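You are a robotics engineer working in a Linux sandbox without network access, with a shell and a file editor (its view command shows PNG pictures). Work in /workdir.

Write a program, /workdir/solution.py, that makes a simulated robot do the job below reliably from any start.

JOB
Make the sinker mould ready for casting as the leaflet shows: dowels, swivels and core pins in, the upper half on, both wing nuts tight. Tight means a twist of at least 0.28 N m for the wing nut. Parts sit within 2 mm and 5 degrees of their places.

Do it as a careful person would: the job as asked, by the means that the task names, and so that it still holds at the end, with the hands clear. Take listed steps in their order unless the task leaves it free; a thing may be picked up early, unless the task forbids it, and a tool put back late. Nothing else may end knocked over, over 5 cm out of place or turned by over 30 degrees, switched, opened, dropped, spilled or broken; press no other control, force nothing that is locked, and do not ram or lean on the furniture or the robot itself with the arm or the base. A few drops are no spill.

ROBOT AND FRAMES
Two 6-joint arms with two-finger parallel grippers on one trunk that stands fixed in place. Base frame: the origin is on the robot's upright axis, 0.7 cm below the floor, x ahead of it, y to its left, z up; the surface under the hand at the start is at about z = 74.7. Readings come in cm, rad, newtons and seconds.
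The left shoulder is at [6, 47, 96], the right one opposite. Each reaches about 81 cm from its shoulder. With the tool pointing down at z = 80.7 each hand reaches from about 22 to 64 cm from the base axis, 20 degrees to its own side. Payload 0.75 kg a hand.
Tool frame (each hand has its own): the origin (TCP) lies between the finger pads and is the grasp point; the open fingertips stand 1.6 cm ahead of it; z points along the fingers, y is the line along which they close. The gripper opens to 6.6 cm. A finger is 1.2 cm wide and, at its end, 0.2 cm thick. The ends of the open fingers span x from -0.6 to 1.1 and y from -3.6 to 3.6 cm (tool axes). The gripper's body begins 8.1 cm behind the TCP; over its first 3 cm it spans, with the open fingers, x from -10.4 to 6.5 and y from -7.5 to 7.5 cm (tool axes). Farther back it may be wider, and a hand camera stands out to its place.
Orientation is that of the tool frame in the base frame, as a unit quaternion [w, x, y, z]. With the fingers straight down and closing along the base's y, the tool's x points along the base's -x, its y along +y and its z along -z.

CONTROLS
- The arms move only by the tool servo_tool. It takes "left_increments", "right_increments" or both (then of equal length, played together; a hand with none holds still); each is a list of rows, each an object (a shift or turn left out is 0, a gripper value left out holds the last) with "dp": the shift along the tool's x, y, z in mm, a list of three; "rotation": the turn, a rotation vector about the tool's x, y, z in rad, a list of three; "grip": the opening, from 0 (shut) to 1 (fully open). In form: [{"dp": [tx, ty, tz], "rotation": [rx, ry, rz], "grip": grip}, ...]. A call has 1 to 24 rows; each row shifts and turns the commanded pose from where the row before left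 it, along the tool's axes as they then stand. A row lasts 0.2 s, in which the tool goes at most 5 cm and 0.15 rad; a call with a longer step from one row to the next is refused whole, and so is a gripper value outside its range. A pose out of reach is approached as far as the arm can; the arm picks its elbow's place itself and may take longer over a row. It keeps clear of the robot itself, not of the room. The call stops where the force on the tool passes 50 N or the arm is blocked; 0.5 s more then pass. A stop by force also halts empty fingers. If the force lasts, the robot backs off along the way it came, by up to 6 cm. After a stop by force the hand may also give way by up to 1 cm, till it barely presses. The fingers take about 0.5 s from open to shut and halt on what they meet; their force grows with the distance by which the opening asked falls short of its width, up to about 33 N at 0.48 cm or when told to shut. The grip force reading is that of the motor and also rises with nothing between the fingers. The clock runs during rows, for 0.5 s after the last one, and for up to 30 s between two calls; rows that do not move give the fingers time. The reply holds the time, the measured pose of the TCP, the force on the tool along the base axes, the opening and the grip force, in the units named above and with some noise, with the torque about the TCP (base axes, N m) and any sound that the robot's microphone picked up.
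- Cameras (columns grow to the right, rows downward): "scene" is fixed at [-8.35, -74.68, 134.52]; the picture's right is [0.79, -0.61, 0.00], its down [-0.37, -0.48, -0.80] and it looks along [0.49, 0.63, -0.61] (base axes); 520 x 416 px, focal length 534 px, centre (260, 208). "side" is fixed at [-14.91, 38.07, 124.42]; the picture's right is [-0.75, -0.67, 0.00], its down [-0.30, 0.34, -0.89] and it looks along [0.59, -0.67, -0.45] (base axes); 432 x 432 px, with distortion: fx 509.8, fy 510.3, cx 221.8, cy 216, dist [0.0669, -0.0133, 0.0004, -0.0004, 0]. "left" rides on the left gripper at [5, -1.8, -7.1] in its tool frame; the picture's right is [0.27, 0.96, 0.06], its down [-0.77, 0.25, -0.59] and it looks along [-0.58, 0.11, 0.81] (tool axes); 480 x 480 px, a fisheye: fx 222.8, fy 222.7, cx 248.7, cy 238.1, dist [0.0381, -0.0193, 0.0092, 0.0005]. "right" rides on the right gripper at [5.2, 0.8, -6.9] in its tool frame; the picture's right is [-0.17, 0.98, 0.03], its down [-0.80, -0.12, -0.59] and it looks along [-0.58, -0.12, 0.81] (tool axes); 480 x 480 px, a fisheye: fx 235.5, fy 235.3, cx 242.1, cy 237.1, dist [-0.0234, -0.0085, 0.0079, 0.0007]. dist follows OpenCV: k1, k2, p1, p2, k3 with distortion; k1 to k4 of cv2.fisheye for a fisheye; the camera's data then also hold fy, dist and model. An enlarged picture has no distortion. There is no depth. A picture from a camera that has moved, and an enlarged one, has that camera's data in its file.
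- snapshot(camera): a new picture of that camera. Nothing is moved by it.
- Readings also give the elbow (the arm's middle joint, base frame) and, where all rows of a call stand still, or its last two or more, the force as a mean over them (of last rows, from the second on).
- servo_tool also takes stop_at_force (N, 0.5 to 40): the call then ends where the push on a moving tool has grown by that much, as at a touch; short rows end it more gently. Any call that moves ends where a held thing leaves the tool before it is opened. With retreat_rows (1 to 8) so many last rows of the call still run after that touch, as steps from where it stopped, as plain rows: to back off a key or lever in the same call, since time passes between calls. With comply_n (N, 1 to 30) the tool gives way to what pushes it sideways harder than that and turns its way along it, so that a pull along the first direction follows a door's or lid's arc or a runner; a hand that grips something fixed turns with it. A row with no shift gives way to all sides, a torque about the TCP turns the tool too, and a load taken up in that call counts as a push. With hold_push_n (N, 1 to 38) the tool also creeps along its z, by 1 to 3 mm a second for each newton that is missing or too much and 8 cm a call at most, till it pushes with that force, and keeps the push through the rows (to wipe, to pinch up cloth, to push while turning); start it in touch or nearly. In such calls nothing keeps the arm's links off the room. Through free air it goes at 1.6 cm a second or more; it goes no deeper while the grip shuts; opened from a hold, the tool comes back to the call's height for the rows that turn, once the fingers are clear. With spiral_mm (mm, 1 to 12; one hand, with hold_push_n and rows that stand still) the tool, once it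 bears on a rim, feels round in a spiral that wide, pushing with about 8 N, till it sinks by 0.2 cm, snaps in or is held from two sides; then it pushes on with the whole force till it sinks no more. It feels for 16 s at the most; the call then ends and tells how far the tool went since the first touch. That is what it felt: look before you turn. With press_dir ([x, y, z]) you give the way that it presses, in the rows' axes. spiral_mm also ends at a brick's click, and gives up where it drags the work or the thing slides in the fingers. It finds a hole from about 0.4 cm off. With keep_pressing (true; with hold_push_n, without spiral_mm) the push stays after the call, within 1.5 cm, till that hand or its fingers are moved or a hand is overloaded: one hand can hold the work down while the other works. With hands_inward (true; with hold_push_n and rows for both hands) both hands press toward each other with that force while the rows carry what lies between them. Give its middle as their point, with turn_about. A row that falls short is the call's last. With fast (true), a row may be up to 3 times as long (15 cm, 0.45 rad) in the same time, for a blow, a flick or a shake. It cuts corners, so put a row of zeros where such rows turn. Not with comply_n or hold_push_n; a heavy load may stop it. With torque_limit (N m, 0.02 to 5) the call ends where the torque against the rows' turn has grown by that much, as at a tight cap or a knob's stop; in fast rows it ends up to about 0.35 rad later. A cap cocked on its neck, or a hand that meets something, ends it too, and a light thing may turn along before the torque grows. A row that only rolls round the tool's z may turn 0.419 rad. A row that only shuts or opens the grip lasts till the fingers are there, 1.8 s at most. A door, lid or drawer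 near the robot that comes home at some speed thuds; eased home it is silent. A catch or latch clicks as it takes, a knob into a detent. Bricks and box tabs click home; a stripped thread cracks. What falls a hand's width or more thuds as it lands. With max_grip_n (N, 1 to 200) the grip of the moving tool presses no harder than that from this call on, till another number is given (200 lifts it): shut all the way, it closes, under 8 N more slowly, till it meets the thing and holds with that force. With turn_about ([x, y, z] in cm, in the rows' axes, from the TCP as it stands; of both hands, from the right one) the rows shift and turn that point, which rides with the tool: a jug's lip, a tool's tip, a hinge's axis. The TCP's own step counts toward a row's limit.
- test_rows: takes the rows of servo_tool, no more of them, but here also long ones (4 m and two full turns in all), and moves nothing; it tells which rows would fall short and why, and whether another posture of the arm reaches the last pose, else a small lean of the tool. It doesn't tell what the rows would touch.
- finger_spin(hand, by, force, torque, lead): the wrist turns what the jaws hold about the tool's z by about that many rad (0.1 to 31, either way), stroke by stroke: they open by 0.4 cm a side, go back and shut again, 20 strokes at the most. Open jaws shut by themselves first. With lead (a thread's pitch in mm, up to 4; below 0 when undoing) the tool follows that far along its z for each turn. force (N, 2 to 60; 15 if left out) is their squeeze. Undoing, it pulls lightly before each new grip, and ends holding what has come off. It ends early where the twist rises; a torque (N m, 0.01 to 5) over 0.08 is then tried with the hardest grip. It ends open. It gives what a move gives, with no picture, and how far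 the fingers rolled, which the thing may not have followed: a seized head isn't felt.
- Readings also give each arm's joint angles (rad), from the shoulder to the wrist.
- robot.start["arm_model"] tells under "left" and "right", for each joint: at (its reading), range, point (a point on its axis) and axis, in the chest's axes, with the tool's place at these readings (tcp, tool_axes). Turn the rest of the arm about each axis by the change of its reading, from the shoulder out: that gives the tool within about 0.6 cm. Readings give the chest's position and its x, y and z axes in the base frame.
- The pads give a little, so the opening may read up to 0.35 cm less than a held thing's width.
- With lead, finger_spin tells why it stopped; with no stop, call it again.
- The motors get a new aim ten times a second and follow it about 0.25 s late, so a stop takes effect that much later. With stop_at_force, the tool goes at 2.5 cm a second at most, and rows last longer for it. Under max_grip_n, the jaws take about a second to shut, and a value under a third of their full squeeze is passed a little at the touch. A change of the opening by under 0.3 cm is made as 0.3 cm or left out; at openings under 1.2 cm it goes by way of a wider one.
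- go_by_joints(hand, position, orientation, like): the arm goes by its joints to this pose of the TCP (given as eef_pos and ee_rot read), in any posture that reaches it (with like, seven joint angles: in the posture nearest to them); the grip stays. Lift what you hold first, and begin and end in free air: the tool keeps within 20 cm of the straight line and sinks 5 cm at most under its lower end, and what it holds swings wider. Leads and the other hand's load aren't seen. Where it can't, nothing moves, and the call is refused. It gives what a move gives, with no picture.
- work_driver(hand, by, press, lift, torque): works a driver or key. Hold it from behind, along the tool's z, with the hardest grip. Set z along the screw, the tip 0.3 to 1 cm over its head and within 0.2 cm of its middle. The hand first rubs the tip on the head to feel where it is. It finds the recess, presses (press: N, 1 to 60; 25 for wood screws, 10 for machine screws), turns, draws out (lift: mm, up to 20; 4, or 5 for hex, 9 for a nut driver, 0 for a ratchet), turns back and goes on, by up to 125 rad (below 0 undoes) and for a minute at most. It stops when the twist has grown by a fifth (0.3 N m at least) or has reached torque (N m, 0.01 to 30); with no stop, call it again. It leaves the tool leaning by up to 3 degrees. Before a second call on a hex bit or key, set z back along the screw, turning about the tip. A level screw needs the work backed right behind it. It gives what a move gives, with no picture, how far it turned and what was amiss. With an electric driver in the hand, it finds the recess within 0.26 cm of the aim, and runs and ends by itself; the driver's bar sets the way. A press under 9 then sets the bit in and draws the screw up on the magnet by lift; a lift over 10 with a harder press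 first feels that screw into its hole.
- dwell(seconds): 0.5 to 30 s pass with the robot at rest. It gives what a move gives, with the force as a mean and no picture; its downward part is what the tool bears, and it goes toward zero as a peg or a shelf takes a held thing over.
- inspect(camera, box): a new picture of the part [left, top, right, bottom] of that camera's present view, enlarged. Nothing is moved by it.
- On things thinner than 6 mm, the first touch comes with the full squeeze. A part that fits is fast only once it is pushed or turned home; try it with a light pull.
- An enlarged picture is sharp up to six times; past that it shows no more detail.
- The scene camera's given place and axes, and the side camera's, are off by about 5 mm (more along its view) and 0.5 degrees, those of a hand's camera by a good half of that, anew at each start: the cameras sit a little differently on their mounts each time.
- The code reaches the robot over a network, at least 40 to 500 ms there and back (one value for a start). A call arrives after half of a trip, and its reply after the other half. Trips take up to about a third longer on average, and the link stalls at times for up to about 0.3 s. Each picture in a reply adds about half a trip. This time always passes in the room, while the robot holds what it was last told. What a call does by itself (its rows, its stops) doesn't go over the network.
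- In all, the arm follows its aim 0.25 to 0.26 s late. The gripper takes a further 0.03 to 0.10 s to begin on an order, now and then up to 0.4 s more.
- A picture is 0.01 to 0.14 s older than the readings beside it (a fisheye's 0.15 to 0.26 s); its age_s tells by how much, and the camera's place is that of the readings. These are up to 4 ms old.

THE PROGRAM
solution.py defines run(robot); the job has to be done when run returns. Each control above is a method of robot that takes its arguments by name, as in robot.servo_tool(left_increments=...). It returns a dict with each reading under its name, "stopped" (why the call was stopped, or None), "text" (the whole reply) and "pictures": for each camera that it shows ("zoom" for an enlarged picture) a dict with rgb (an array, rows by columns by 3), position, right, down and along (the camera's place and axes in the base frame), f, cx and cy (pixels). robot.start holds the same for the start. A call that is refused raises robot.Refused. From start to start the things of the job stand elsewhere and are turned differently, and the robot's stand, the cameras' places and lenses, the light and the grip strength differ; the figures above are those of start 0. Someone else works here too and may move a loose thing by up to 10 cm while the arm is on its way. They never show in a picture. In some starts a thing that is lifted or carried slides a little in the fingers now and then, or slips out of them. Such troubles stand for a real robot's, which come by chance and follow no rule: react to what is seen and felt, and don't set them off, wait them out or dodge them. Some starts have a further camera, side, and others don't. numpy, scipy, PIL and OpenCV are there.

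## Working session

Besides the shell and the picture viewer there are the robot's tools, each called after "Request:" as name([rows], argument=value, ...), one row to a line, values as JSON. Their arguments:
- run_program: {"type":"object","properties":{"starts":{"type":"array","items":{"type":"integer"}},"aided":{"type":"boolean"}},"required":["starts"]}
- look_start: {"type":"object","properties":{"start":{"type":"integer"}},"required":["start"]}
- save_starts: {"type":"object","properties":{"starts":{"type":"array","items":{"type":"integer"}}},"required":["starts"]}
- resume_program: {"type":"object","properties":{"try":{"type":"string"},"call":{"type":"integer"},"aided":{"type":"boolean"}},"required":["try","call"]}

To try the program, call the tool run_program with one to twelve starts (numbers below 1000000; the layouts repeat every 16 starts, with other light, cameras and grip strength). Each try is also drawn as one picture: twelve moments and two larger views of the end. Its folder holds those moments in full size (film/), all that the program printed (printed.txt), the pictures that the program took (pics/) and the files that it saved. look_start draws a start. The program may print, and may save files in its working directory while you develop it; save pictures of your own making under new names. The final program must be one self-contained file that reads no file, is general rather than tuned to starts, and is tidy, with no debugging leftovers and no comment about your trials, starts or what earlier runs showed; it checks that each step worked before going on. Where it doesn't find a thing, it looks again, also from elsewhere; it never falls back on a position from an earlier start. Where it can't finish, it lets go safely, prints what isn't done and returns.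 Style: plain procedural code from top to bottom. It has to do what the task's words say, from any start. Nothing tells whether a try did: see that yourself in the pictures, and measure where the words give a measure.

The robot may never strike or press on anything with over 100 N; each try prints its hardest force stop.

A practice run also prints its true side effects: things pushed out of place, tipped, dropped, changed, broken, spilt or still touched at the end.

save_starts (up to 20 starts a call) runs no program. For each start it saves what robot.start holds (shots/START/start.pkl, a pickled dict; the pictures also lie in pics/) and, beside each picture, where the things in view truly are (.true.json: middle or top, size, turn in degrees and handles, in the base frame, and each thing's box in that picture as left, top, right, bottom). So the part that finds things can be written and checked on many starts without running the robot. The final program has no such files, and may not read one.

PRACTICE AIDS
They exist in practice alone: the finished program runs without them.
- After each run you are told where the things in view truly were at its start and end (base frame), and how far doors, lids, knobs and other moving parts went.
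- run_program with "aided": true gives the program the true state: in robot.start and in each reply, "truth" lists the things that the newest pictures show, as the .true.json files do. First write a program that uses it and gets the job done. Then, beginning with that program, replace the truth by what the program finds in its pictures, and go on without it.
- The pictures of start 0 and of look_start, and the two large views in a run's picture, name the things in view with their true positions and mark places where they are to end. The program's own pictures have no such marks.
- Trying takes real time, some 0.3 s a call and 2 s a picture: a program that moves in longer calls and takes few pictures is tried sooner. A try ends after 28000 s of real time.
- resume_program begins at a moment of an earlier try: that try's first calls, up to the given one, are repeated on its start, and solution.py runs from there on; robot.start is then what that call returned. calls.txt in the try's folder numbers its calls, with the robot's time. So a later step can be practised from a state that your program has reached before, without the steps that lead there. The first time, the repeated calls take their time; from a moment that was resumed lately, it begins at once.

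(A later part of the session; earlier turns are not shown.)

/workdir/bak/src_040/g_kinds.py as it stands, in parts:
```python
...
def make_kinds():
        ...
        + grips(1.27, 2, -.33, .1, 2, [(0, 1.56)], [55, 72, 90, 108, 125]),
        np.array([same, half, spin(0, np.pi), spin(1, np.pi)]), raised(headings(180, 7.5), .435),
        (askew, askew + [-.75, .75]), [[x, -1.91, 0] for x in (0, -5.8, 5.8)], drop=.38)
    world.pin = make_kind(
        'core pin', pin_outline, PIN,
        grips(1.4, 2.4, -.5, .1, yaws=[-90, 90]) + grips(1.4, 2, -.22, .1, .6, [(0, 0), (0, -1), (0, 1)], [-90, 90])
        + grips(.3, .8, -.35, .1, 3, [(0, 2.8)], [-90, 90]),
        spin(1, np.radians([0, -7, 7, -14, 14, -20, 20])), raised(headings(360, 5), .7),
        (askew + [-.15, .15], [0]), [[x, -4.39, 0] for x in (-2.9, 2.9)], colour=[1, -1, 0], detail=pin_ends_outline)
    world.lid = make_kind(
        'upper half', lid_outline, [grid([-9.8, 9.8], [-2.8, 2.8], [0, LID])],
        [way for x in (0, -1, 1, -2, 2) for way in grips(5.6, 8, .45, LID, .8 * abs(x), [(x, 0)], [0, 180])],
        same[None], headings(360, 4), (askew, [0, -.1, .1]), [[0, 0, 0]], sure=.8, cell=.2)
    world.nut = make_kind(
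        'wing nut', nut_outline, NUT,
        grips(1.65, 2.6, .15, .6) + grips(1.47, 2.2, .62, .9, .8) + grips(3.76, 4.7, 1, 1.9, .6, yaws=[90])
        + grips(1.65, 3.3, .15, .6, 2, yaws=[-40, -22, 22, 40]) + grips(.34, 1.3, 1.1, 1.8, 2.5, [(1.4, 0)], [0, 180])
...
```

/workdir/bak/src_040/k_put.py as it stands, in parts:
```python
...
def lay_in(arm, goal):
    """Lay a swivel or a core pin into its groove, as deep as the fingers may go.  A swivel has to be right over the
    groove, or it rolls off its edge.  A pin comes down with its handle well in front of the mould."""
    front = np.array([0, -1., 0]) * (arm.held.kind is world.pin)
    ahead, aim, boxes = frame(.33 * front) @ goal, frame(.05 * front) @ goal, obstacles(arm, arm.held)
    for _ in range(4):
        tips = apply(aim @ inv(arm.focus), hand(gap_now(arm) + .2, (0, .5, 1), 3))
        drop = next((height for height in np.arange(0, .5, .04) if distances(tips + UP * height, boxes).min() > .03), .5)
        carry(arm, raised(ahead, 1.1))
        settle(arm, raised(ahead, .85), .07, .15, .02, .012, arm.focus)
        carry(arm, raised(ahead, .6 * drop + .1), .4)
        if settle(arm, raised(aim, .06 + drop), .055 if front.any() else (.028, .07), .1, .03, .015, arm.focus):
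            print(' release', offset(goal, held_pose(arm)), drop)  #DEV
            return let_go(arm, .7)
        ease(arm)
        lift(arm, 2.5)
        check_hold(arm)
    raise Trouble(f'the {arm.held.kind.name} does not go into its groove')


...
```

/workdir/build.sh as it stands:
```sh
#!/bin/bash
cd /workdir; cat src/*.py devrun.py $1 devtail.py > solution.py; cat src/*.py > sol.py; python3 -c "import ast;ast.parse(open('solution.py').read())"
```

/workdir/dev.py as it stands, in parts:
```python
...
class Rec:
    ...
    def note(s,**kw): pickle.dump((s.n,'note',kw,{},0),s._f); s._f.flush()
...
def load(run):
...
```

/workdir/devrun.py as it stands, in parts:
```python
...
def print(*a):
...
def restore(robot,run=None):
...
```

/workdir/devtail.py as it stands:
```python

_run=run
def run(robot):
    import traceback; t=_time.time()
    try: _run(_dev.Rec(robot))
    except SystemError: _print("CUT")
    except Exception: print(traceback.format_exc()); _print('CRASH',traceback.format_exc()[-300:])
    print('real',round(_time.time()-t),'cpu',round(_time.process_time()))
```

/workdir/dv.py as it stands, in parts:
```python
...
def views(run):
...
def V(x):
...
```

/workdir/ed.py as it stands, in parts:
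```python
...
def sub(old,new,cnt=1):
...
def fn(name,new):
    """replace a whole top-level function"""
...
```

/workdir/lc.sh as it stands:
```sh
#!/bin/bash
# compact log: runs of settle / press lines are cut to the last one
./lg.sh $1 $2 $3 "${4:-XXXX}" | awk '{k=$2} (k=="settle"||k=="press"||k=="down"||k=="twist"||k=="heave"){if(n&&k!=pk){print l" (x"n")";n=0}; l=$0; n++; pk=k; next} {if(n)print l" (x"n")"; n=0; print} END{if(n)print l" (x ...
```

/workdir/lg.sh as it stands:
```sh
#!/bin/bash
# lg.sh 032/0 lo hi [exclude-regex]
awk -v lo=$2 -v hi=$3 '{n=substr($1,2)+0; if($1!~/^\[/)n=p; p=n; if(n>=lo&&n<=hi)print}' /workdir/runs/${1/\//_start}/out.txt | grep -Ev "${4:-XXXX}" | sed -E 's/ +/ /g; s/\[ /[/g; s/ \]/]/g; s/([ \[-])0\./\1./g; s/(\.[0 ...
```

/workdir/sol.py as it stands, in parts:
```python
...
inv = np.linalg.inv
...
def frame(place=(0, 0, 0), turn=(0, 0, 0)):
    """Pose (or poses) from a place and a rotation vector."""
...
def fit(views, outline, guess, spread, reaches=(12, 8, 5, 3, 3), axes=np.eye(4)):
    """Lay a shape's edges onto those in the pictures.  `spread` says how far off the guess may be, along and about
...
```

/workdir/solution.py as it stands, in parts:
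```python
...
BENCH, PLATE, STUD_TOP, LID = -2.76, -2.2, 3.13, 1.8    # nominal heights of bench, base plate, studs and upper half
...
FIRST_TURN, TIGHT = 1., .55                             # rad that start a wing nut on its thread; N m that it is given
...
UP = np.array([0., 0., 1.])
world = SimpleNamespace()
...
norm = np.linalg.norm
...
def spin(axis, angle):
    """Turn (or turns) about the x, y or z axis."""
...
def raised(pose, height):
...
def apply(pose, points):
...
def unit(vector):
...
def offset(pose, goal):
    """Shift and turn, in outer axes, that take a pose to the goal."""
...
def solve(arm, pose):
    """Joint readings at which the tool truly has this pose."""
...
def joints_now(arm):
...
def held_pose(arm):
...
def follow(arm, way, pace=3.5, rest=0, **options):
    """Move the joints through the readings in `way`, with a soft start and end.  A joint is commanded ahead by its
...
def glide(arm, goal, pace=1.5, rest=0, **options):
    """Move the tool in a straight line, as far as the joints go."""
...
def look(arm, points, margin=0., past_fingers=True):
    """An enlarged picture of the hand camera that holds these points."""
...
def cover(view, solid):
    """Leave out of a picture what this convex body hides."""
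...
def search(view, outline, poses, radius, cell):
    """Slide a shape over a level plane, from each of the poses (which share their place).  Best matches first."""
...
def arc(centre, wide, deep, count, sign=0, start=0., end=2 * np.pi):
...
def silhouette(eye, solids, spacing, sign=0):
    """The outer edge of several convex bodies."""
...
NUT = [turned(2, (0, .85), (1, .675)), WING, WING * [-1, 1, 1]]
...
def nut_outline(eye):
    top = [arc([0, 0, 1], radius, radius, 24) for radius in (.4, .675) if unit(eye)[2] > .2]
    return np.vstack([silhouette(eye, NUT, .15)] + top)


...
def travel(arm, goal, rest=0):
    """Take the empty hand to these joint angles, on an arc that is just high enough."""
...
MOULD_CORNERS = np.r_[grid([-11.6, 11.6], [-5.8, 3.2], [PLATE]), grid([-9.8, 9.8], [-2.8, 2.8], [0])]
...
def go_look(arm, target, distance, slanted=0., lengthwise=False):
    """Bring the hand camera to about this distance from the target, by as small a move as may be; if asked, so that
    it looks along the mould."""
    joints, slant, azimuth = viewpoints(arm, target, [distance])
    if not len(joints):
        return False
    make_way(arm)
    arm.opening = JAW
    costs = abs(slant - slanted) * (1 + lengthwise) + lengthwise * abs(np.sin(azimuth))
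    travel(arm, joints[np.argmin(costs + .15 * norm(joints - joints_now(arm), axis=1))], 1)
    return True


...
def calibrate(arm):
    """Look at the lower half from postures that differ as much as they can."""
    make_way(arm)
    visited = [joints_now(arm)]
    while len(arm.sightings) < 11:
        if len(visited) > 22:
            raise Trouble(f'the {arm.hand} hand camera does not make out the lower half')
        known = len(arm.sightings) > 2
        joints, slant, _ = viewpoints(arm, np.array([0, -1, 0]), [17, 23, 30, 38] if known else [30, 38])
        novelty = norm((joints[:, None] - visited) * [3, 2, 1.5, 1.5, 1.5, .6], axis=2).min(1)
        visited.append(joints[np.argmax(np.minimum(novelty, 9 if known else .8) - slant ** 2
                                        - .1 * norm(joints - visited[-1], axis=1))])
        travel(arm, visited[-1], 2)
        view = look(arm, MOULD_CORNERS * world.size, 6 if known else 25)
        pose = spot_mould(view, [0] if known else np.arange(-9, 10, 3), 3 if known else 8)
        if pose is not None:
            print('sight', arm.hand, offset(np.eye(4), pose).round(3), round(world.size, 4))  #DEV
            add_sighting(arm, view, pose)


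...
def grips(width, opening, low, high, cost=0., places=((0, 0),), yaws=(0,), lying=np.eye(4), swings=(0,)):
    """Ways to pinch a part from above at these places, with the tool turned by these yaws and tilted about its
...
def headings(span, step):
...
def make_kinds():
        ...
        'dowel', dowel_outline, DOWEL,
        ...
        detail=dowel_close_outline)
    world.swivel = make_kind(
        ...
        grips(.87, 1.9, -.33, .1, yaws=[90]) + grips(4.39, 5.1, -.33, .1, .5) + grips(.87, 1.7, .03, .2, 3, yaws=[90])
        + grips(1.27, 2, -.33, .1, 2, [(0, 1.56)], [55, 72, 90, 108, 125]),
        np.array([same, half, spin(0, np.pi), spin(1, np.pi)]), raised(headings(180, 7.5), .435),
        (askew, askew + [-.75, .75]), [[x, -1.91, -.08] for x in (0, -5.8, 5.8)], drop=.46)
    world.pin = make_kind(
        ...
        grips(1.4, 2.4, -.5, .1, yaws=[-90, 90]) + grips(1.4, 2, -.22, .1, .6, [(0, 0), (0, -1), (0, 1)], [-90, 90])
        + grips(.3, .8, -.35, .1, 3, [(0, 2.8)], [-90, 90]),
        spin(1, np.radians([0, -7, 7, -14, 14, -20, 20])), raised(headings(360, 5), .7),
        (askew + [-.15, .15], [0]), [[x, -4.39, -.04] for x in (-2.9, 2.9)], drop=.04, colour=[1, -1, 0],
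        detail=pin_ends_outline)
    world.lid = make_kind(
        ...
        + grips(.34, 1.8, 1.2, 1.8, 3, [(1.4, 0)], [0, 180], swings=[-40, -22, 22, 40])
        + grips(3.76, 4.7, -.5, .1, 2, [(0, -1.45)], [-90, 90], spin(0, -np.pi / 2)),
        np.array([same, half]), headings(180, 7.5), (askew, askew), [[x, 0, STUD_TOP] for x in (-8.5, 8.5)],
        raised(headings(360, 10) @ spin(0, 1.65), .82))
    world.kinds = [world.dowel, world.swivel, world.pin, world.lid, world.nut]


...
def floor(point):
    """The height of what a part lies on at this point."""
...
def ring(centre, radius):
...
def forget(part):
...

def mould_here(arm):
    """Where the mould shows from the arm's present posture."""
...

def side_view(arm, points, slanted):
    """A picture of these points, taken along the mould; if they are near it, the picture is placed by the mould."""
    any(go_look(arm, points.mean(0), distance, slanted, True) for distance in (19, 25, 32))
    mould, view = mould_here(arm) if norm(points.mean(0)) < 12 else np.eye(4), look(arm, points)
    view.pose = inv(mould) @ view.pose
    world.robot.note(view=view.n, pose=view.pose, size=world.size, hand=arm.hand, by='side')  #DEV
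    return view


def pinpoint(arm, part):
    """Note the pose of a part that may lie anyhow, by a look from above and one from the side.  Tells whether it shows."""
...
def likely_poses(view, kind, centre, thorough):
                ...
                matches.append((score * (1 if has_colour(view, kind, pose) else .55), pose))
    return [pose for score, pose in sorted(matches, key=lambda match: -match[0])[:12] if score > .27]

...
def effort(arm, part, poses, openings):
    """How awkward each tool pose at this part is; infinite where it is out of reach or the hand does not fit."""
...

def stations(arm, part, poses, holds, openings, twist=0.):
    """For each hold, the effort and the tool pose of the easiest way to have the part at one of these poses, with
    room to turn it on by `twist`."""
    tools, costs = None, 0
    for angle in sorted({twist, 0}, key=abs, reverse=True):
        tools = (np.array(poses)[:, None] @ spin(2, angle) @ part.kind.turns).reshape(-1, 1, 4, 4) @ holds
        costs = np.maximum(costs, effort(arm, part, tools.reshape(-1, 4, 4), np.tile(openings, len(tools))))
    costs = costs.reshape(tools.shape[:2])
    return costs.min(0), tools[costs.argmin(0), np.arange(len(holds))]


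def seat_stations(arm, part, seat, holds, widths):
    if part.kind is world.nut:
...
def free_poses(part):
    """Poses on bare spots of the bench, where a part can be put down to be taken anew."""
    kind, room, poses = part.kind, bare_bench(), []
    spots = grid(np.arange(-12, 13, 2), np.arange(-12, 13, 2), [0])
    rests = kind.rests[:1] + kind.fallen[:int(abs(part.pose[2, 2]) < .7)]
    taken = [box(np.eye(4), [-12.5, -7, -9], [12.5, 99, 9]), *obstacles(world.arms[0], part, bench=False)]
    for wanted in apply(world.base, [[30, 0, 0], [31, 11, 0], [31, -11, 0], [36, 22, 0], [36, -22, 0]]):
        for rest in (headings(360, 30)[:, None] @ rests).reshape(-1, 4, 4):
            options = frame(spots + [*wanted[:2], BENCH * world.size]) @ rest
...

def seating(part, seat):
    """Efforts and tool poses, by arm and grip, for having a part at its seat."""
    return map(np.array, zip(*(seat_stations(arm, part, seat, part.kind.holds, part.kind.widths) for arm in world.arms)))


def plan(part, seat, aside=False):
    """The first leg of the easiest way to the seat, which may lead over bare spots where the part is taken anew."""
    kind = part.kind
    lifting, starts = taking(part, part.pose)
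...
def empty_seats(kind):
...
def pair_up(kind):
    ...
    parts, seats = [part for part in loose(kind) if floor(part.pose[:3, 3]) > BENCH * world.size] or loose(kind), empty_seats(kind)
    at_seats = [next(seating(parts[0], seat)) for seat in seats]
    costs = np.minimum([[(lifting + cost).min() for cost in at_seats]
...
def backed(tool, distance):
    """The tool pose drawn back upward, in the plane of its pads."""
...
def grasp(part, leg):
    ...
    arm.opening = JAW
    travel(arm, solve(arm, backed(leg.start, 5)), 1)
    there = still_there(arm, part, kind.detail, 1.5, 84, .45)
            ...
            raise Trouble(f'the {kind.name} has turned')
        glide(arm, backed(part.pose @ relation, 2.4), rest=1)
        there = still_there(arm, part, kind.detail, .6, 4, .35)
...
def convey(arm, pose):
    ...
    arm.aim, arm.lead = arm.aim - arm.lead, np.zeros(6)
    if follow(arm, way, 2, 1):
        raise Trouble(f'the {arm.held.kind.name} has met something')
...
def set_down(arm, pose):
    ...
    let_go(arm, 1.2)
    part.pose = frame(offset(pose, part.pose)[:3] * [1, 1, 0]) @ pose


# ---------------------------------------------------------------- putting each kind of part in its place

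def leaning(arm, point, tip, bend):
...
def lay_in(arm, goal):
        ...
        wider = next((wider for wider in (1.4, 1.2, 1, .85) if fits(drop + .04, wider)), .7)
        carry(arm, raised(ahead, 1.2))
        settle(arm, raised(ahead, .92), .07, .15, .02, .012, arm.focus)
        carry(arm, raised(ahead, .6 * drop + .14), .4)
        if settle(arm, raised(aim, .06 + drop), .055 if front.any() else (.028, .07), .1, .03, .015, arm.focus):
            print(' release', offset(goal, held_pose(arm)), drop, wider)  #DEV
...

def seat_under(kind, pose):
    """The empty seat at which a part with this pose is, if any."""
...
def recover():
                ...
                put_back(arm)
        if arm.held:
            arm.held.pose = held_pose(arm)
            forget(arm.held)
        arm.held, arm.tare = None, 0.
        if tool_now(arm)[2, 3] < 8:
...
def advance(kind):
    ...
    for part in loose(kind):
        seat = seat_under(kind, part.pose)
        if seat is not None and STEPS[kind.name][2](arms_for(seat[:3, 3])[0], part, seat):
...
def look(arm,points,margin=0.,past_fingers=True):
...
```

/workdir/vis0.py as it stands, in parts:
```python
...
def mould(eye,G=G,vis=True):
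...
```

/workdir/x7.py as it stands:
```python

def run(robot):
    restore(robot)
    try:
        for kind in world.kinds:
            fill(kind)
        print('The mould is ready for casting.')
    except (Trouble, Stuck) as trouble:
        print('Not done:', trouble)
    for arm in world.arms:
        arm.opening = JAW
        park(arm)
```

```bash
cd /workdir && cat > e1.py <<'EOF'
from ed import *
fn('stations','''
def stations(arm, part, poses, holds, openings, twist=0.):
    """For each hold, the effort and the tool pose of the easiest way to have the part at one of these poses, with
    room to turn it on by `twist`."""
    tools, later = ((np.array(poses)[:, None] @ spin(2, angle) @ part.kind.turns).reshape(-1, 1, 4, 4) @ holds
                    for angle in (0, twist))
    costs = np.max([effort(arm, part, stage.reshape(-1, 4, 4), np.tile(openings, len(tools))).reshape(tools.shape[:2])
                    for stage in ((tools, later) if twist else [tools])], axis=0)
    if twist:
        costs[abs(solve(arm, later) - solve(arm, tools)).max(-1) > 2.5] = np.inf
    return costs.min(0), tools[costs.argmin(0), np.arange(len(holds))]
''')
fn('seating','''
def seating(part, seat):
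    """Efforts and tool poses, by arm and grip, for having a part at its seat.  A poor grip is not exact enough for that."""
    kind = part.kind
    poses, twist = (seat @ headings(180, 15), -FIRST_TURN) if kind is world.nut else ([raised(seat, kind.drop)], 0.)
    costs, tools = map(np.array, zip(*(stations(arm, part, poses, kind.holds, kind.widths + .5, twist) for arm in world.arms)))
    return costs + 4 * np.maximum(kind.costs - 1.7, 0), tools
''')
fn('seat_stations','')
sub("at_seats = [next(seating(parts[0], seat)) for seat in seats]","at_seats = [seating(parts[0], seat)[0] for seat in seats]")
sub('''    top = [arc([0, 0, 1], radius, radius, 24) for radius in (.4, .675) if unit(eye)[2] > .2]
    return np.vstack([silhouette(eye, NUT, .15)] + top)''','''    ends = [arc([0, 0, z], radius, radius, 24) for z, radius in ((1, .4), (1, .675), (0, .4), (0, .85))
            if unit(eye)[2] * (z - .5) > .1]
    return np.vstack([silhouette(eye, NUT, .15)] + ends)''')
sub("raised(headings(360, 10) @ spin(0, 1.65), .82))","np.r_[raised(headings(360, 10) @ spin(0, 1.73), .84), raised(headings(360, 10) @ spin(0, 2.04), 1.06)])")
sub('''        if arm.held:
            arm.held.pose = held_pose(arm)
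            forget(arm.held)''','''        if arm.held:
            arm.held.pose = held_pose(arm)
            if seat_under(arm.held) is None:
                forget(arm.held)''')
fn('seat_under','''
def seat_under(part):
    """The empty seat at which a part is, if any."""
    return next((seat for seat in empty_seats(part.kind)
                 if norm(offset(seat, part.pose)[:2]) < .9 and offset(seat, part.pose)[2] < 3), None)
''')
sub("seat = seat_under(kind, part.pose)","seat = seat_under(part)")
sub('''    return [pose for score, pose in sorted(matches''','''    for seat in empty_seats(kind) if kind is world.nut and floor(UP) else []:
        matches += search(view, kind.outline, raised(seat, -.6) @ kind.rests, .4, kind.cell)[:1]
    return [pose for score, pose in sorted(matches''')
sub('''        + grips(1.27, 2, -.33, .1, 2, [(0, 1.56)], [55, 72, 90, 108, 125]),''','''        + grips(1.27, 2, -.33, .1, 2, [(0, 1.56)], [55, 72, 90, 108, 125])
        + grips(.87, 2.8, -.33, .1, 3, yaws=[90], swings=[-36, -18, 18, 36]),''')
sub('''        + grips(.3, .8, -.35, .1, 3, [(0, 2.8)], [-90, 90]),''','''        + grips(.3, .8, -.35, .1, 3, [(0, 2.8)], [-90, 90]) + grips(1.4, 3.4, -.5, .1, 3, yaws=[-90, 90], swings=[-36, -18, 18, 36]),''')
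EOF
python3 e1.py; ./build.sh x0.py; python3 lint.py solution.py | grep -v "shadow\|unused local"; ./lc.sh 041/19 282 502 "convey|mould|settle|pinpoint|candid" | cut -c1-170 | head -60; ./lc.sh 041/32 232 279 "convey|settle|candid" | cut -c1-170
```

```text
unused ['rep', 'restore', 'truth0']
[282] sits swivel [-.034 .096 .129 -.026 -.001 -.021]
[282] PLAN swivel left .46 final .86 [.81 .99 1.16 -.18 1.6 -.29] [.86 1.05 .92 -.58 .79 -2.] [-. -2.6]
[284] seen swivel [-15.152 -20.719 -2.286] [.016 .041 -.001 . -. .001] .97
[286] seen swivel [-15.122 -20.776 -2.286] [.03 -.057 . . .001 -.] .92
[291] gripped .72 .86 [.095 .019 .029] [-.002 -.12 .05 -.003 -.005 -.002]
[293] held [.003 .013 -.008 . .001 -.006] .94 .94 .72 w [-.004 .013 .008] (T [37.6 19.4 76.4] -159.0 1)
[295] held [.012 .032 -.003 -.004 -.002 .005] .95 .95 .72 w [.032 .008 .009] (T [55.0 2.2 79.3] 84.0 1)
[300] release [-.004 -.009 .497 .004 -.003 .003] .44 1.4
[308] sits swivel [-.059 -.138 .133 -.023 -.006 -.015]
[308] PLAN swivel left 2.4 final 1.25 [.87 1. 1.02 -.58 .75 -1.99] [.88 1.01 1.01 -.62 .76 -1.94] [-. -4.2]
[310] seen swivel [-.101 -2.051 .054] [-.042 -.035 -.001 -.002 .001 -.001] .68
[312] seen swivel [-.077 -2.01 .053] [.024 .041 -. -.001 -. -.] .68
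[316] gripped 1.1 1.25 [.021 -.03 .067] [-.038 .108 -.009 .004 .002 .001]
[318] held [.005 .096 .013 -.024 -.01 .044] .89 .89 1.1 w [.096 .01 -.008] (T [54.8 2.2 79.1] 80.0 0)
[320] held [-.009 .012 .021 -.005 -.001 .] .93 .93 1.1 w [.012 .006 -.022] (T [54.9 2.2 78.7] 83.0 2)
[332] release [-.023 -.044 .066 -.001 .001 -.] .0 1.4
[340] sits swivel [-.064 -.019 .139 -.026 -.001 -.025]
[347] PLAN swivel left 2.2 relay .86 [.63 1.09 .84 -.39 1.05 1.29] [1.11 .98 1.07 .06 .68 -.04] [14.5 -22.2]
[350] seen swivel [-14.641 1.032 -2.287] [-.037 .035 -. -.002 -. .001] .9
[352] seen swivel [-14.627 1.014 -2.288] [.013 -.018 -.001 -.003 -.002 .] .9
[363] gripped .72 .86 [-.054 -.043 .012] [.068 .064 .029 .005 -.004 .001]
[365] held [-.016 .009 -.006 .004 -.006 .002] .94 .94 .72 w [-.015 .006 .012] (T [59.3 16.3 76.6] 116.0 0)
[367] held [.005 .001 .006 . -.004 -.003] .88 .88 .72 w [-.002 -. -.007] (T [33.3 -9.8 76.2] 24.0 2)
[376] PLAN swivel right .54 final .86 [.69 .67 1.86 1.01 .69 1.07] [.92 1.08 .86 -.69 .92 -1.71] [5.7 -2.6]
[379] seen swivel [14.845 -22.102 -2.288] [.119 -.03 -.002 .001 -.002 .005] .93
[381] seen swivel [14.768 -22.036 -2.29] [-.077 .066 -.002 .002 -.003 .] .89
[386] gripped .72 .86 [-.047 -.006 -.025] [.057 .014 -.016 . .009 -.004]
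[388] held [-.006 -.01 -.005 .004 .002 .] .99 .99 .72 w [.012 -.005 -.] (T [33.1 -10.2 76.9] 24.0 0)
[391] held [-.006 .015 .009 -.002 -.006 .01] .94 .94 .72 w [.015 .001 -.01] (T [54.4 -3.6 78.4] -97.0 0)
[413] held [.002 -.018 .01 . -.009 .003] .96 .96 .72 w [-.018 .007 -.007] (T [54.0 -3.5 79.0] -96.0 0)
[423] release [-.01 -.016 .536 -.003 .001 -.001] .48 1.4
[431] TROUBLE the swivel is not in its groove
[435] seen swivel [5.961 -1.983 .428] [.159 -.114 -. -. -. .006] .43
[447] sits swivel [-.01 -.049 .1 .003 -.374 .029]
[447] PLAN swivel right 3.67 final 1.25 [.9 1.05 .89 -.52 .92 -2.56] [.83 .87 1.29 -.52 .39 -2.34] [6.1 -4.]
[449] seen swivel [5.699 -1.995 .02] [.007 -.068 -.001 -.004 -. -.01] .72
[451] seen swivel [5.717 -2.078 .02] [.018 -.083 -. -.001 -.001 .002] .68
[457] gripped .0 1.25 [.001 -.016 -.083] [-.002 .117 .392 -.001 -.007 -.005]
[457] TROUBLE the fingers missed the swivel
[463] TROUBLE the swivel is not in its groove
[467] seen swivel [5.681 .266 .427] [.103 .069 -. . -. .004] .53
[473] PLAN swivel right 3.73 final .86 [.9 1.09 .88 -.78 .82 -1.75] [.95 1.06 .94 -.86 .88 -1.56] [5.7 -2.8]
[475] seen swivel [5.463 .347 .08] [-.033 .069 .001 .001 .001 -.001] .88
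[477] seen swivel [5.495 .275 .081] [.032 -.072 . . .001 -.001] .93
[481] gripped .72 .86 [.041 .01 -.002] [-.011 .008 .027 -.001 . .001]
[483] held [.078 -.058 -.001 .002 .029 .012] .94 .94 .72 w [-.064 .053 .05] (T [56.4 -3.5 79.4] -91.0 0)
[485] held [-.061 .02 -.011 -.006 -.025 .02] .88 .88 .72 w [.021 -.054 -.031] (T [54.3 -3.2 79.1] -96.0 1)
[494] release [.003 -.045 .271 .004 -.005 -.002] .16 1.4
[502] sits swivel [-.006 -.009 .095 -.004 .004 .001]
[502] PLAN core pin right 1.19 final 1.38 [.57 1.09 .82 .11 1.48 .5] [.85 1.05 .85 -.19 .83 -1.99] [3.1 -4.9]
[232] top [-.018 -.006 1.542] .91 .04 (T [48.0 -5.7 77.4] 52.0 0)
[232] PLAN swivel right .0 final .81 [.5 .63 1.69 -. .83 .9] [.73 .79 1.28 -.01 1.09 .78] [. -1.5]
[235] seen swivel [13.299 -.641 -2.18] [-.018 -.052 -.002 -.008 .004 .001] .93
[237] seen swivel [13.312 -.629 -2.181] [.013 .011 -.001 -.002 .001 -.003] .96
[242] gripped .7 .81 [.03 -.021 -.083] [.05 -.062 .043 .002 -. -.002]
[244] held [-.043 -.003 -.008 -.002 -. .004] 1.0 1.0 .7 w [.018 .039 .007] (T [44.4 -25.9 77.6] 66.0 1)
[246] held [.037 .006 .017 -.001 -.012 .002] .95 .95 .7 w [-.006 -.036 -.017] (T [44.3 -12.5 80.0] 87.0 1)
[247] mould [.011 -.037 -.05 -.002 -. -.001] .93
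[255] release [-.012 .043 .437 .005 .004 .003] .4 1.4
[259] mould [.016 -.099 -.088 -.002 -.002 .] .96
[262] mould [-.029 -.025 -.029 -. .002 .] .91
[263] pinpoint swivel [-.055 -1.658 -.04] [-.052 .126 -.355 -.006 .016 -.014] .5 14 (T [44.2 -12.4 77.3] 86.0 0)
[263] TROUBLE the swivel is not in its groove
[267] seen swivel [-.097 -1.802 .407] [-.098 -.065 -.001 -.002 .002 -.01] .6
[269] mould [.022 -.042 -.037 -.002 -. .001] .97
[272] mould [-.031 -.019 -.042 -.001 .002 .] .9
[273] pinpoint swivel [-.026 -1.684 -.01] [-.026 .054 -.417 .018 .024 -.018] .57 15 (T [44.2 -12.4 77.3] 86.0 0)
[275] mould [.018 .011 -.034 -.001 -. -.] .96
[278] mould [-.055 -.003 -.057 -.001 .001 .001] .89
[279] pinpoint swivel [-.002 -1.73 -.002] [.024 -.047 .008 -.019 -.018 .015] .85 14 (T [44.2 -12.4 77.3] 86.0 0)
[279] sits swivel [-.002 .059 .073 -.001 .006 -.011]
[279] PLAN swivel right .01 final .81 [.97 .71 1.53 -. .92 .41] [.81 .91 1.02 -.01 1.21 -2.29] [-5.4 -2.1]
```

```bash
cd /workdir && python3 - <<'EOF'
import glob,re,numpy as np
for kind in ('swivel','core pin'):
  print(kind)
  for d in sorted(glob.glob('runs/041_*')):
    T=open(d+'/out.txt').read().split('\n'); o=[]
    for i,l in enumerate(T):
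        if ' sits '+kind in l:
            e=np.array(l.split('[')[2].split(']')[0].split(),float); sh=T[i-1].split(']')[3].split()[0]
            o.append(f"{e[1]*100:.0f},{e[2]*100:.0f}/{sh[1:]}"+('R' if abs(e[4])>.13 else ''))
    print(d[-2:],' '.join(o))
EOF
python3 show.py 041/32:256-279+041/19:300-308 6 230 side
```

```text
swivel
15 6,10/.76 7,6/.79 0,8/.76 8,7/.7 -1,5/.79 7,7/.77
19 10,13/.73 -14,13/.73 -2,14/.74 -5,10/.79R -1,10/.76 10,15/.63 -3,2/.79 -3,9/.82 10,11/.74 -2,18/.68 -3,10/.85 -2,11/.73
20 12,11/.79 6,12/.9R 0,2/.89
22 1,3/.79 0,8/.69R 2,8/.84 2,7/.9 2,10/.77 1,9/.77 2,8/.79 1,8/.81 1,9/.79 2,7/.84
23 7,10/.89 -3,5/.79 6,7/.82 7,6/.82 -5,9/.83 6,6/.91 7,1/.84 -4,1/.87 6,7/.75
25 -4,11/.71 7,10/.83 9,6/.87 -4,7/.78 10,8/.78 7,7/.88
28 
29 
32 6,7/.85 -7,7/.81 9,12/.79 -4,5/.83 14,7/.5 6,8/.82 -6,2/.91 6,2/.68 6,8/.8 -8,14/.74 10,2/.77 6,4/.89
33 17,7/.83 -1,11/.83 6,6/.84 -4,9/.81 -1,8/.7 5,10/.76 -3,10/.77
34 1,6/.8 -1,22/.76R 14,8/.78 3,7/.86 0,7/.77 13,7/.77 3,8/.79
37 -4,16/.65 -5,6/.79 -7,6/.81 -5,13/.68 -6,15/.71 -6,13/.77
core pin
15 -6,4/.88 6,5/.84 4,5/.87 -8,2/.97
19 2,8/.84 9,12/.74 3,7/.68 4,11/.86 -3,0/.77 5,14/.72
20 
22 -6,3/.96 2,3/.9 -5,5/.97 1,4/.94 -7,8/.97 2,4/.88
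23 -3,2/.97 -1,3/.94 -2,7/.88 -2,3/.88 -2,0/.9 -1,5/.97
25 -7,1/.94 6,5/.9 -7,2/.96 8,2/.93
28 
29 
32 4,2/.88 -5,2/.99 4,-1/.88 -7,1/.9 5,-0/.86 -2,7/.96 5,-4/.87 -5,2/.97
33 -4,3/.97 6,5/.9 2,6/.86 7,6/.93
34 -4,3/.96 -0,3/.96 -4,2/.77 -1,11/.88
37 9,8/.81 4,-2/.81 -5,3/.84 4,7/.9
8
```

View /workdir/tmp/a.png

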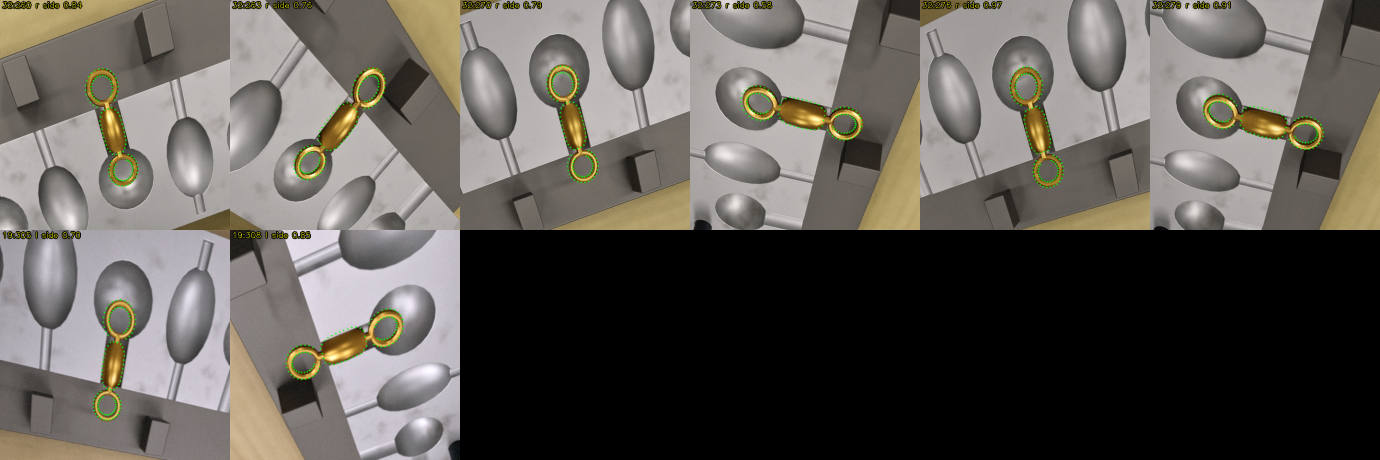

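```bash
cd /workdir && cat dv.py | head -30; python3 - <<'EOF'
import dev,glob,numpy as np
np.set_printoptions(precision=3,suppress=True,linewidth=200)
L=dev.load('runs/041_start32')
for e in L:
    if 257<=e[0]<=273 and e[1]!='note':
        p=e[3]['pictures'].get('zoom')
        print(e[0],e[1],e[3].get('time_s'),e[3].get('right_eef_pos'),p and (p['position'],round(p['f']),p['rgb'].shape,p.get('age_s')))
D=[]
for d in glob.glob('runs/036_*')+glob.glob('runs/041_*'):
    L=dev.load(d); size=[e[2]['size'] for e in L if e[1]=='note' and 'size' in e[2]][-1]
    t=[e[3]['truth'] for e in L if e[3].get('truth')][-1]; t=t['things'] if isinstance(t,dict) else t
    g=lambda k:[x['centre'][2] for x in t if k in x['name']]
    if g('upper mould') and g('swivel') and g('core') and g('upper mould')[0]>g('swivel')[0]: D.append([(g('upper mould')[0]-np.mean(g(k)))/size for k in ('swivel','core')])
D=np.array(D); D=D[D[:,0]>.7]; print(len(D),D.mean(0))
EOF
```

```text
"""offline helpers"""
import dev,cv2,numpy as np,sol,glob,pickle,sys
from sol import *
from mont import mont
np.set_printoptions(precision=3,suppress=True,linewidth=200)
def views(run):
    L=dev.load(run); pic={e[0]:e[3]['pictures']['zoom'] for e in L if e[1]=='inspect' and 'zoom' in e[3]['pictures']}; out=[]
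    for e in L:
        if e[1]=='note' and 'view' in e[2]:
            out.append(SimpleNamespace(n=e[0],pic=pic[e[0]],**e[2]))
    return out
def V(x):
    world.size=x.size; return make_view(x.pic,x.pose,99)
def rect(v,P,hx,hy,k,step=.5):
    xs=np.arange(-hx*k,hx*k)/k; ys=-np.arange(-hy*k,hy*k)/k
    X,Y=np.meshgrid(xs,ys); im=sample(v.rgb,pixels(v,apply(P,np.stack([X,Y,0*X],-1)*world.size)))[:,:,::-1].copy()
    im=(255*(im/255.)**.7).astype(np.uint8); o=im.copy()
    for g in np.arange(-12,12.01,step):
        c=(255,255,0) if abs(g-round(g))<.01 else (255,128,128)
        cv2.line(o,(int(round((g+hx)*k)),0),(int(round((g+hx)*k)),9999),c,1); cv2.line(o,(0,int(round((hy-g)*k))),(9999,int(round((hy-g)*k))),c,1)
    im=cv2.addWeighted(im,.65,o,.35,0); cv2.circle(im,(int(hx*k),int(hy*k)),3,(0,0,255),-1); return im
def draw(v,items,k=1,text=None,gamma=.8):
    im=cv2.resize((255*(v.rgb[:,:,::-1]/255.)**gamma).astype(np.uint8),None,fx=k,fy=k,interpolation=cv2.INTER_CUBIC)
    for outline,P in items:
        for s in trace(v,outline,P)[1]:
            if abs(s).max()<5000: cv2.circle(im,tuple(int(x) for x in np.round(((s+.5)*k-.5)*4)),4,(0,255,0),-1,cv2.LINE_AA,2)
    if text: cv2.putText(im,text,(4,16),0,.55,(0,0,0),3); cv2.putText(im,text,(4,16),0,.55,(0,255,255),1)
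    return im
import json
def load_ck(i,name='sur',pat='01[56]'):
257 servo_tool 520.0 [44.28, -12.55, 81.9] None
258 servo_tool 521.9 [47.75, -16.32, 88.43] None
259 inspect None None (array([ 43.78, -15.96,  96.41]), 411, (480, 480, 3), 0.22)
260 inspect None None (array([ 43.78, -15.96,  96.41]), 929, (480, 480, 3), 0.197)
261 servo_tool 526.5 [47.07, -17.37, 87.58] None
262 inspect None None (array([ 43.46, -24.3 ,  91.9 ]), 370, (480, 480, 3), 0.206)
263 inspect None None (array([ 43.46, -24.3 ,  91.9 ]), 1026, (480, 480, 3), 0.197)
264 servo_tool 532.9 [41.8, -9.17, 94.75] None
265 inspect None None (array([ 44.3 , -12.46, 102.65]), 295, (480, 480, 3), 0.203)
266 servo_tool 536.0 [38.25, -7.6, 88.19] None
267 inspect None None (array([40.37, -6.91, 96.83]), 1296, (480, 480, 3), 0.217)
268 servo_tool 538.1 [40.27, -8.73, 88.16] None
269 inspect None None (array([44.24, -8.99, 96.11]), 340, (480, 480, 3), 0.201)
270 inspect None None (array([44.24, -8.99, 96.11]), 891, (480, 480, 3), 0.215)
271 servo_tool 543.0 [43.24, -16.32, 88.81] None
272 inspect None None (array([ 43.6 , -24.61,  92.05]), 373, (480, 480, 3), 0.205)
273 inspect None None (array([ 43.6 , -24.61,  92.05]), 1044, (480, 480, 3), 0.212)
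15 [0.915 0.922]
```

```bash
cd /workdir && python3 - <<'EOF'
from dv import *
X={x.n:x for x in views('runs/041_start32') if x.by!='side'}
print(X[259].pic['right'],X[259].pic['along'],X[260].pic['along'],X[259].pic['cx'],X[260].pic['cx'])
ims=[]
for n in (259,262,269,272,275,278):
    v=V(X[n]); w=V(X[n+1])
    P,s=fit([v],mould_outline,np.eye(4),[.15,.15,.1,.005,.005,.005],(8,5,3,2,2))
    Q,t=fit([w],mould_outline,P,[.15,.15,.03,.002,.002,.002],(8,5,3,2,2))
    g=frame([0,-1.75,0])
    A,a=fit([v],swivel_outline,P@g,[.2,.2,.001,.01,.01,.05],(5,3,2,2)); B,b=fit([w],swivel_outline,P@g,[.2,.2,.001,.01,.01,.05],(8,5,3,2,2))
    print(n,P[:3,3],round(s,2),Q[:3,3],round(t,2),'swivel',(inv(P)@A)[:2,3],(inv(P)@B)[:2,3],(inv(Q)@B)[:2,3],round(a,2),round(b,2))
EOF
```

```text
[0.347 0.929 0.128] [ 0.456 -0.048 -0.889] [ 0.456 -0.048 -0.889] 225.3 201.2
259 [ 0.016 -0.099 -0.088] 0.96 [-0.029 -0.012 -0.066] 0.93 swivel [ 0.013 -1.743] [-0.047 -1.657] [-0.001 -1.744] 0.79 0.95
262 [-0.029 -0.025 -0.029] 0.91 [-0.036 -0.01  -0.051] 0.85 swivel [-0.012 -1.743] [ 0.004 -1.74 ] [ 0.01  -1.755] 0.77 0.84
269 [ 0.022 -0.042 -0.037] 0.97 [ 0.025  0.033 -0.041] 0.89 swivel [ 0.006 -1.736] [-0.008 -1.675] [-0.011 -1.75 ] 0.79 0.85
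272 [-0.031 -0.019 -0.042] 0.9 [-0.052  0.001 -0.065] 0.8 swivel [-0.012 -1.742] [-0.002 -1.732] [ 0.019 -1.752] 0.79 0.8
275 [ 0.018  0.011 -0.034] 0.96 [ 0.012  0.03  -0.045] 0.92 swivel [-0.007 -1.75 ] [-0.    -1.729] [ 0.006 -1.748] 0.85 0.95
278 [-0.055 -0.003 -0.057] 0.89 [-0.067  0.011 -0.071] 0.82 swivel [-0.016 -1.735] [-0.003 -1.737] [ 0.009 -1.751] 0.78 0.78
```

```bash
cd /workdir && cat > e1.py <<'EOF'
from ed import *
fn('mould_here','''
def mould_in(view):
    """Where a picture shows the mould."""
    pose, share = fit([view], closed_outline if floor(UP) else mould_outline, np.eye(4), [.15, .15, .08, .004, .004, .004],
                      (8, 5, 3, 2, 2))
    print(' mould', offset(np.eye(4), pose), round(share, 2))  #DEV
    return pose if share > .55 else np.eye(4)


def mould_here(arm):
    """Where the mould shows from the arm's present posture, past the part that it holds."""
    view = look(arm, MOULD_CORNERS[4:] * world.size)
    for solid in arm.held.kind.solids:
        cover(view, apply(held_pose(arm), solid))
    return mould_in(view)
''')
fn('side_view','''
def side_view(arm, points, slanted):
    """A picture of these points, taken along the mould; if they are on it, the picture is placed by the mould."""
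    any(go_look(arm, points.mean(0), distance, slanted, True) for distance in (19, 25, 32))
    view = look(arm, np.r_[points, ring(points.mean(0), 3.2)])
    if floor(points.mean(0)) > BENCH * world.size:
        view.pose = inv(mould_in(view)) @ view.pose
    world.robot.note(view=view.n, pose=view.pose, size=world.size, hand=arm.hand, by='side')  #DEV
    return view
''')
sub("joints_now(arm), axis=1))], 1)","joints_now(arm), axis=1))], 4)")
sub("travel(arm, visited[-1], 2)","travel(arm, visited[-1], 6)")
sub("glide(arm, backed(part.pose @ relation, 2.4), rest=1)","glide(arm, backed(part.pose @ relation, 2.4), rest=4)")
sub("travel(arm, solve(arm, backed(leg.start, 5)), 1)","travel(arm, solve(arm, backed(leg.start, 5)), 2)")
sub("if follow(arm, way, 2, 1):","if follow(arm, way, 2, 3):")
sub("[[x, -1.91, -.08] for x in (0, -5.8, 5.8)], drop=.46)","[[x, -1.9, 0] for x in (0, -5.8, 5.8)], drop=.38)")
sub("[[x, -4.39, -.04] for x in (-2.9, 2.9)], drop=.04, colour=[1, -1, 0],\n        detail=pin_ends_outline)","[[x, -4.39, 0] for x in (-2.9, 2.9)], colour=[1, -1, 0], detail=pin_ends_outline)")
sub("raised(ahead, 1.2))","raised(ahead, 1.1))")
sub("raised(ahead, .92)","raised(ahead, .85)")
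sub("raised(ahead, .6 * drop + .14)","raised(ahead, .6 * drop + .1)")
sub("raised(aim, .06 + drop)","raised(aim, .04 + drop)")
EOF
python3 e1.py; ./build.sh x0.py; python3 lint.py solution.py | grep -v "shadow\|unused local"; for s in 20 22 34; do grep -B40 -E "sits swivel.*[0-9]{3} .* -?0\.[2-9][0-9]* +-?0\.[0-9]* *\]" runs/041_start$s/out.txt | grep -E "PLAN|release|settle|held|sits" | tail -9 | cut -c1-150; echo; done
```

```text
unused ['rep', 'restore', 'truth0']
[270]  held [ 0.003 -0.021  0.006  0.    -0.007 -0.004] 0.9 0.9 0.77 w [-0.021  0.004 -0.005] ('T', [49.0, -7.4, 80.3], -87.0, 1)
[272]    settle [-0.062 -0.007 -0.146] [0.3 0.3 0. ] 0.1
[273]    settle [ 0.08  -0.297 -0.054] [-0.5 -0.2  0. ] 0.5
[274]    settle [ 0.034 -0.186  0.004] [-0.2 -0.2 -0. ] 2.0
[275]    settle [ 0.036 -0.047 -0.002] [ 0.2 -0.2 -0.3] 1.6
[276]    settle [ 0.036 -0.047 -0.003] [ 0.2 -0.3  0. ] 1.7
[277]    settle [ 0.024 -0.026 -0.001] [ 0.2 -0.2  0.1] 1.4
[277]  release [-0.024  0.026  0.541 -0.004  0.004 -0.002] 0.48 1.4
[285]  sits swivel [ 0.017  0.06   0.125 -0.005 -0.288  0.029]

[274]    settle [-0.078  0.043  0.01 ] [-0.1  0.1 -0.2] 0.7
[275]    settle [ 0.047 -0.01  -0.021] [-0.2 -0.2 -0.3] 0.4
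[276]    settle [ 0.062 -0.017 -0.021] [-0.1 -0.4  0.1] 0.1
[277]    settle [-0.095  0.071  0.011] [ 0.  -0.1  0.2] -0.4
[278]    settle [ 0.039 -0.025 -0.022] [-0.3 -0.3  0.1] 0.9
[279]    settle [-0.06   0.015  0.009] [-0.1  0.2  0. ] 0.8
[280]    settle [ 0.029 -0.044 -0.004] [-0.4 -0.3 -0. ] 0.2
[280]  release [-0.029  0.044  0.504  0.007  0.006  0.001] 0.44 1.4
[288]  sits swivel [ 0.03   0.003  0.083 -0.01  -0.789 -0.018]

[284]  held [ 0.004 -0.042  0.002  0.    -0.004  0.001] 0.96 0.96 0.8 w [-0.042  0.004 -0.001] ('T', [48.3, -4.7, 80.2], 94.0, 1)
[286]    settle [ 0.194 -0.186 -0.535] [-0.6 -0.4 -0.3] 0.8
[287]    settle [ 0.057 -0.096 -0.296] [-0.4 -0.1  0.2] -0.5
[288]    settle [-0.169  0.137  0.384] [-0.2 -0.   0. ] 1.0
[289]    settle [-0.024  0.069 -0.022] [-0.1 -0.2  0.1] -0.7
[290]    settle [ 0.139 -0.128 -0.064] [-0.3 -0.3 -0.1] -0.3
[291]    settle [-0.027  0.02  -0.013] [0.1 0.1 0.1] -1.1
[291]  release [ 0.027 -0.02   0.553 -0.002 -0.001 -0.001] 0.48 1.4
[299]  sits swivel [ 0.029 -0.006  0.218 -0.007 -0.395  0.03 ]
```

```bash
cd /workdir && cat > e1.py <<'EOF'
from ed import *
sub('''    """Poses on bare spots of the bench, where a part can be put down to be taken anew."""''','''    """Poses on bare spots of the bench, where a part can be put down to be taken anew.  A fallen wing nut may be set
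    on the edge of its foot, from where it rights itself."""''')
sub('''    rests = kind.rests[:1] + kind.fallen[:int(abs(part.pose[2, 2]) < .7)]
''','''    rests = kind.rests[:1]
    if abs(part.pose[2, 2]) < .7:
        rests = rests + kind.fallen[:1] + [raised(spin(0, .5), .42 * world.size)] * (kind is world.nut)
''')
sub('''[1, 1, 0]) @ pose

''','''[1, 1, 0]) @ pose
    if .7 < pose[2, 2] < .99:
        forget(part)

''')
sub("grips(3.76, 4.7, -.5, .1, 2, [(0, -1.45)]","grips(3.76, 4.7, -.3, .1, 3, [(0, -1.45)]")
EOF
python3 e1.py; ./build.sh x7.py; python3 lint.py solution.py | grep -v "shadow\|unused local"; ls runs/041_start15/ck* | tr '\n' ' ' | sed 's/runs.041_start15.//g'
```

```text
unused ['rep', 'truth0']
ck_1012_win.pkl ck_120_dow.pkl ck_150_dow.pkl ck_176_dow.pkl ck_204_dow.pkl ck_227_swi.pkl ck_259_swi.pkl ck_265_swi.pkl ck_311_swi.pkl ck_317_swi.pkl ck_341_swi.pkl ck_347_cor.pkl ck_374_cor.pkl ck_382_cor.pkl ck_408_cor.pkl ck_414_swi.pkl ck_414_upp.pkl ck_420_swi.pkl ck_428_swi.pkl ck_435_cor.pkl ck_441_cor.pkl ck_475_upp.pkl ck_477_win.pkl ck_509_win.pkl ck_616_win.pkl ck_61_cal.pkl ck_652_win.pkl ck_659_win.pkl ck_680_win.pkl ck_720_win.pkl ck_726_win.pkl ck_768_win.pkl ck_774_win.pkl ck_814_win.pkl ck_820_win.pkl ck_842_win.pkl ck_883_win.pkl ck_889_win.pkl ck_930_win.pkl ck_936_win.pkl ck_975_win.pkl 
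```

```bash
cd /workdir && cat > x0.py <<'EOF'

_begin,_prepare=begin,prepare
def begin(robot):
    if robot.start['time_s']>5: restore(robot)
    else: _begin(robot)
def prepare():
    if world.robot.start['time_s']<=5: _prepare()
EOF
./build.sh x0.py
```

```text
(no output)
```

Request:
resume_program(try="041_start15", call=726, aided=true)

```text
start 15: the program ran to its end; ended at 1562 s after 4 calls; force stops 1, the hardest at 53 N; side effects: none; picture: runs/042_start15/film.png
truly, at the start (base frame, cm): upper mould half middle [49.6, 26.1, 75.4], turned -35.0 degrees; black dowel pin middle [29.9, 5.4, 76.0], turned 163.0 degrees; black dowel pin middle [37.1, 5.4, 76.0], turned 0.0 degrees; brass swivel middle [38.5, 16.6, 74.9], turned -128.0 degrees; brass swivel middle [29.0, -7.8, 74.9], turned -156.0 degrees; brass swivel middle [30.4, 22.2, 74.9], turned -66.0 degrees; red core pin middle [45.9, -28.3, 75.2], turned -138.0 degrees; red core pin middle [34.6, -9.3, 75.2], turned 7.0 degrees; wing nut middle [47.9, -2.1, 75.5], turned 60.0 degrees; wing nut middle [53.4, 12.5, 75.5], turned -87.0 degrees; dowel block middle [43.5, -16.2, 75.2], turned -151.0 degrees; red hook tin middle [25.7, -43.1, 75.3], turned -66.0 degrees; blue jig pack middle [37.3, -49.4, 75.4], turned -51.0 degrees; leaflet middle [70.2, 5.0, 87.7], turned -94.0 degrees
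truly, at the end (base frame, cm): upper mould half middle [44.5, 4.8, 78.2], turned -100.0 degrees; black dowel pin middle [45.2, -2.9, 77.4], turned 125.0 degrees; black dowel pin middle [47.8, 11.8, 77.4], turned 65.0 degrees; brass swivel middle [43.7, 10.9, 77.3], turned -100.0 degrees; brass swivel middle [41.6, -0.7, 77.3], turned 80.0 degrees; brass swivel middle [42.7, 5.1, 77.3], turned 80.0 degrees; red core pin middle [42.1, 2.2, 77.3], turned -100.0 degrees; red core pin middle [43.4, 8.0, 77.3], turned -100.0 degrees; wing nut middle [31.4, -9.4, 75.1], turned -129.0 degrees; wing nut middle [46.0, 13.3, 80.2], turned -150.0 degrees; dowel block middle [43.5, -16.2, 75.2], turned -151.0 degrees; silver thumb nut middle [47.3, 63.1, 75.4], turned -60.0 degrees; silver thumb nut middle [52.9, 60.5, 75.4], turned -109.0 degrees; red hook tin middle [25.7, -43.1, 75.3], turned -66.0 degrees; blue jig pack middle [37.3, -49.4, 75.4], turned -51.0 degrees; leaflet middle [70.2, 5.0, 87.7], turned -94.0 degrees
truly, parts that move: white postal box inner wall turns from 90 (shut) to 0 (open) degrees: -0 at the start, -0 to -0 on the way, -0 at the end; white postal box wall top turns from 90 (shut) to 0 (open) degrees: -0 at the start, -0 to -0 on the way, -0 at the end; white postal box front wall turns from 90 (shut) to 0 (open) degrees: -0 at the start, -0 to -0 on the way, -0 at the end; white postal box left front ear turns from 90 (shut) to 0 (open) degrees: -0 at the start, -0 to -0 on the way, -0 at the end
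CRASH e 39, in rot
    return Rotation.from_rotvec(vector).as_matrix()
           ~~~~~~~~~~~~~~~~~~~~^^^^^^^^
  File "scipy/spatial/transform/_rotation.pyx", line 1280, in scipy.spatial.transform._rotation.Rotation.from_rotvec
ValueError: Expected `rot_vec` to have shape (3,) or (N, 3), got (24, 323, 3)
```

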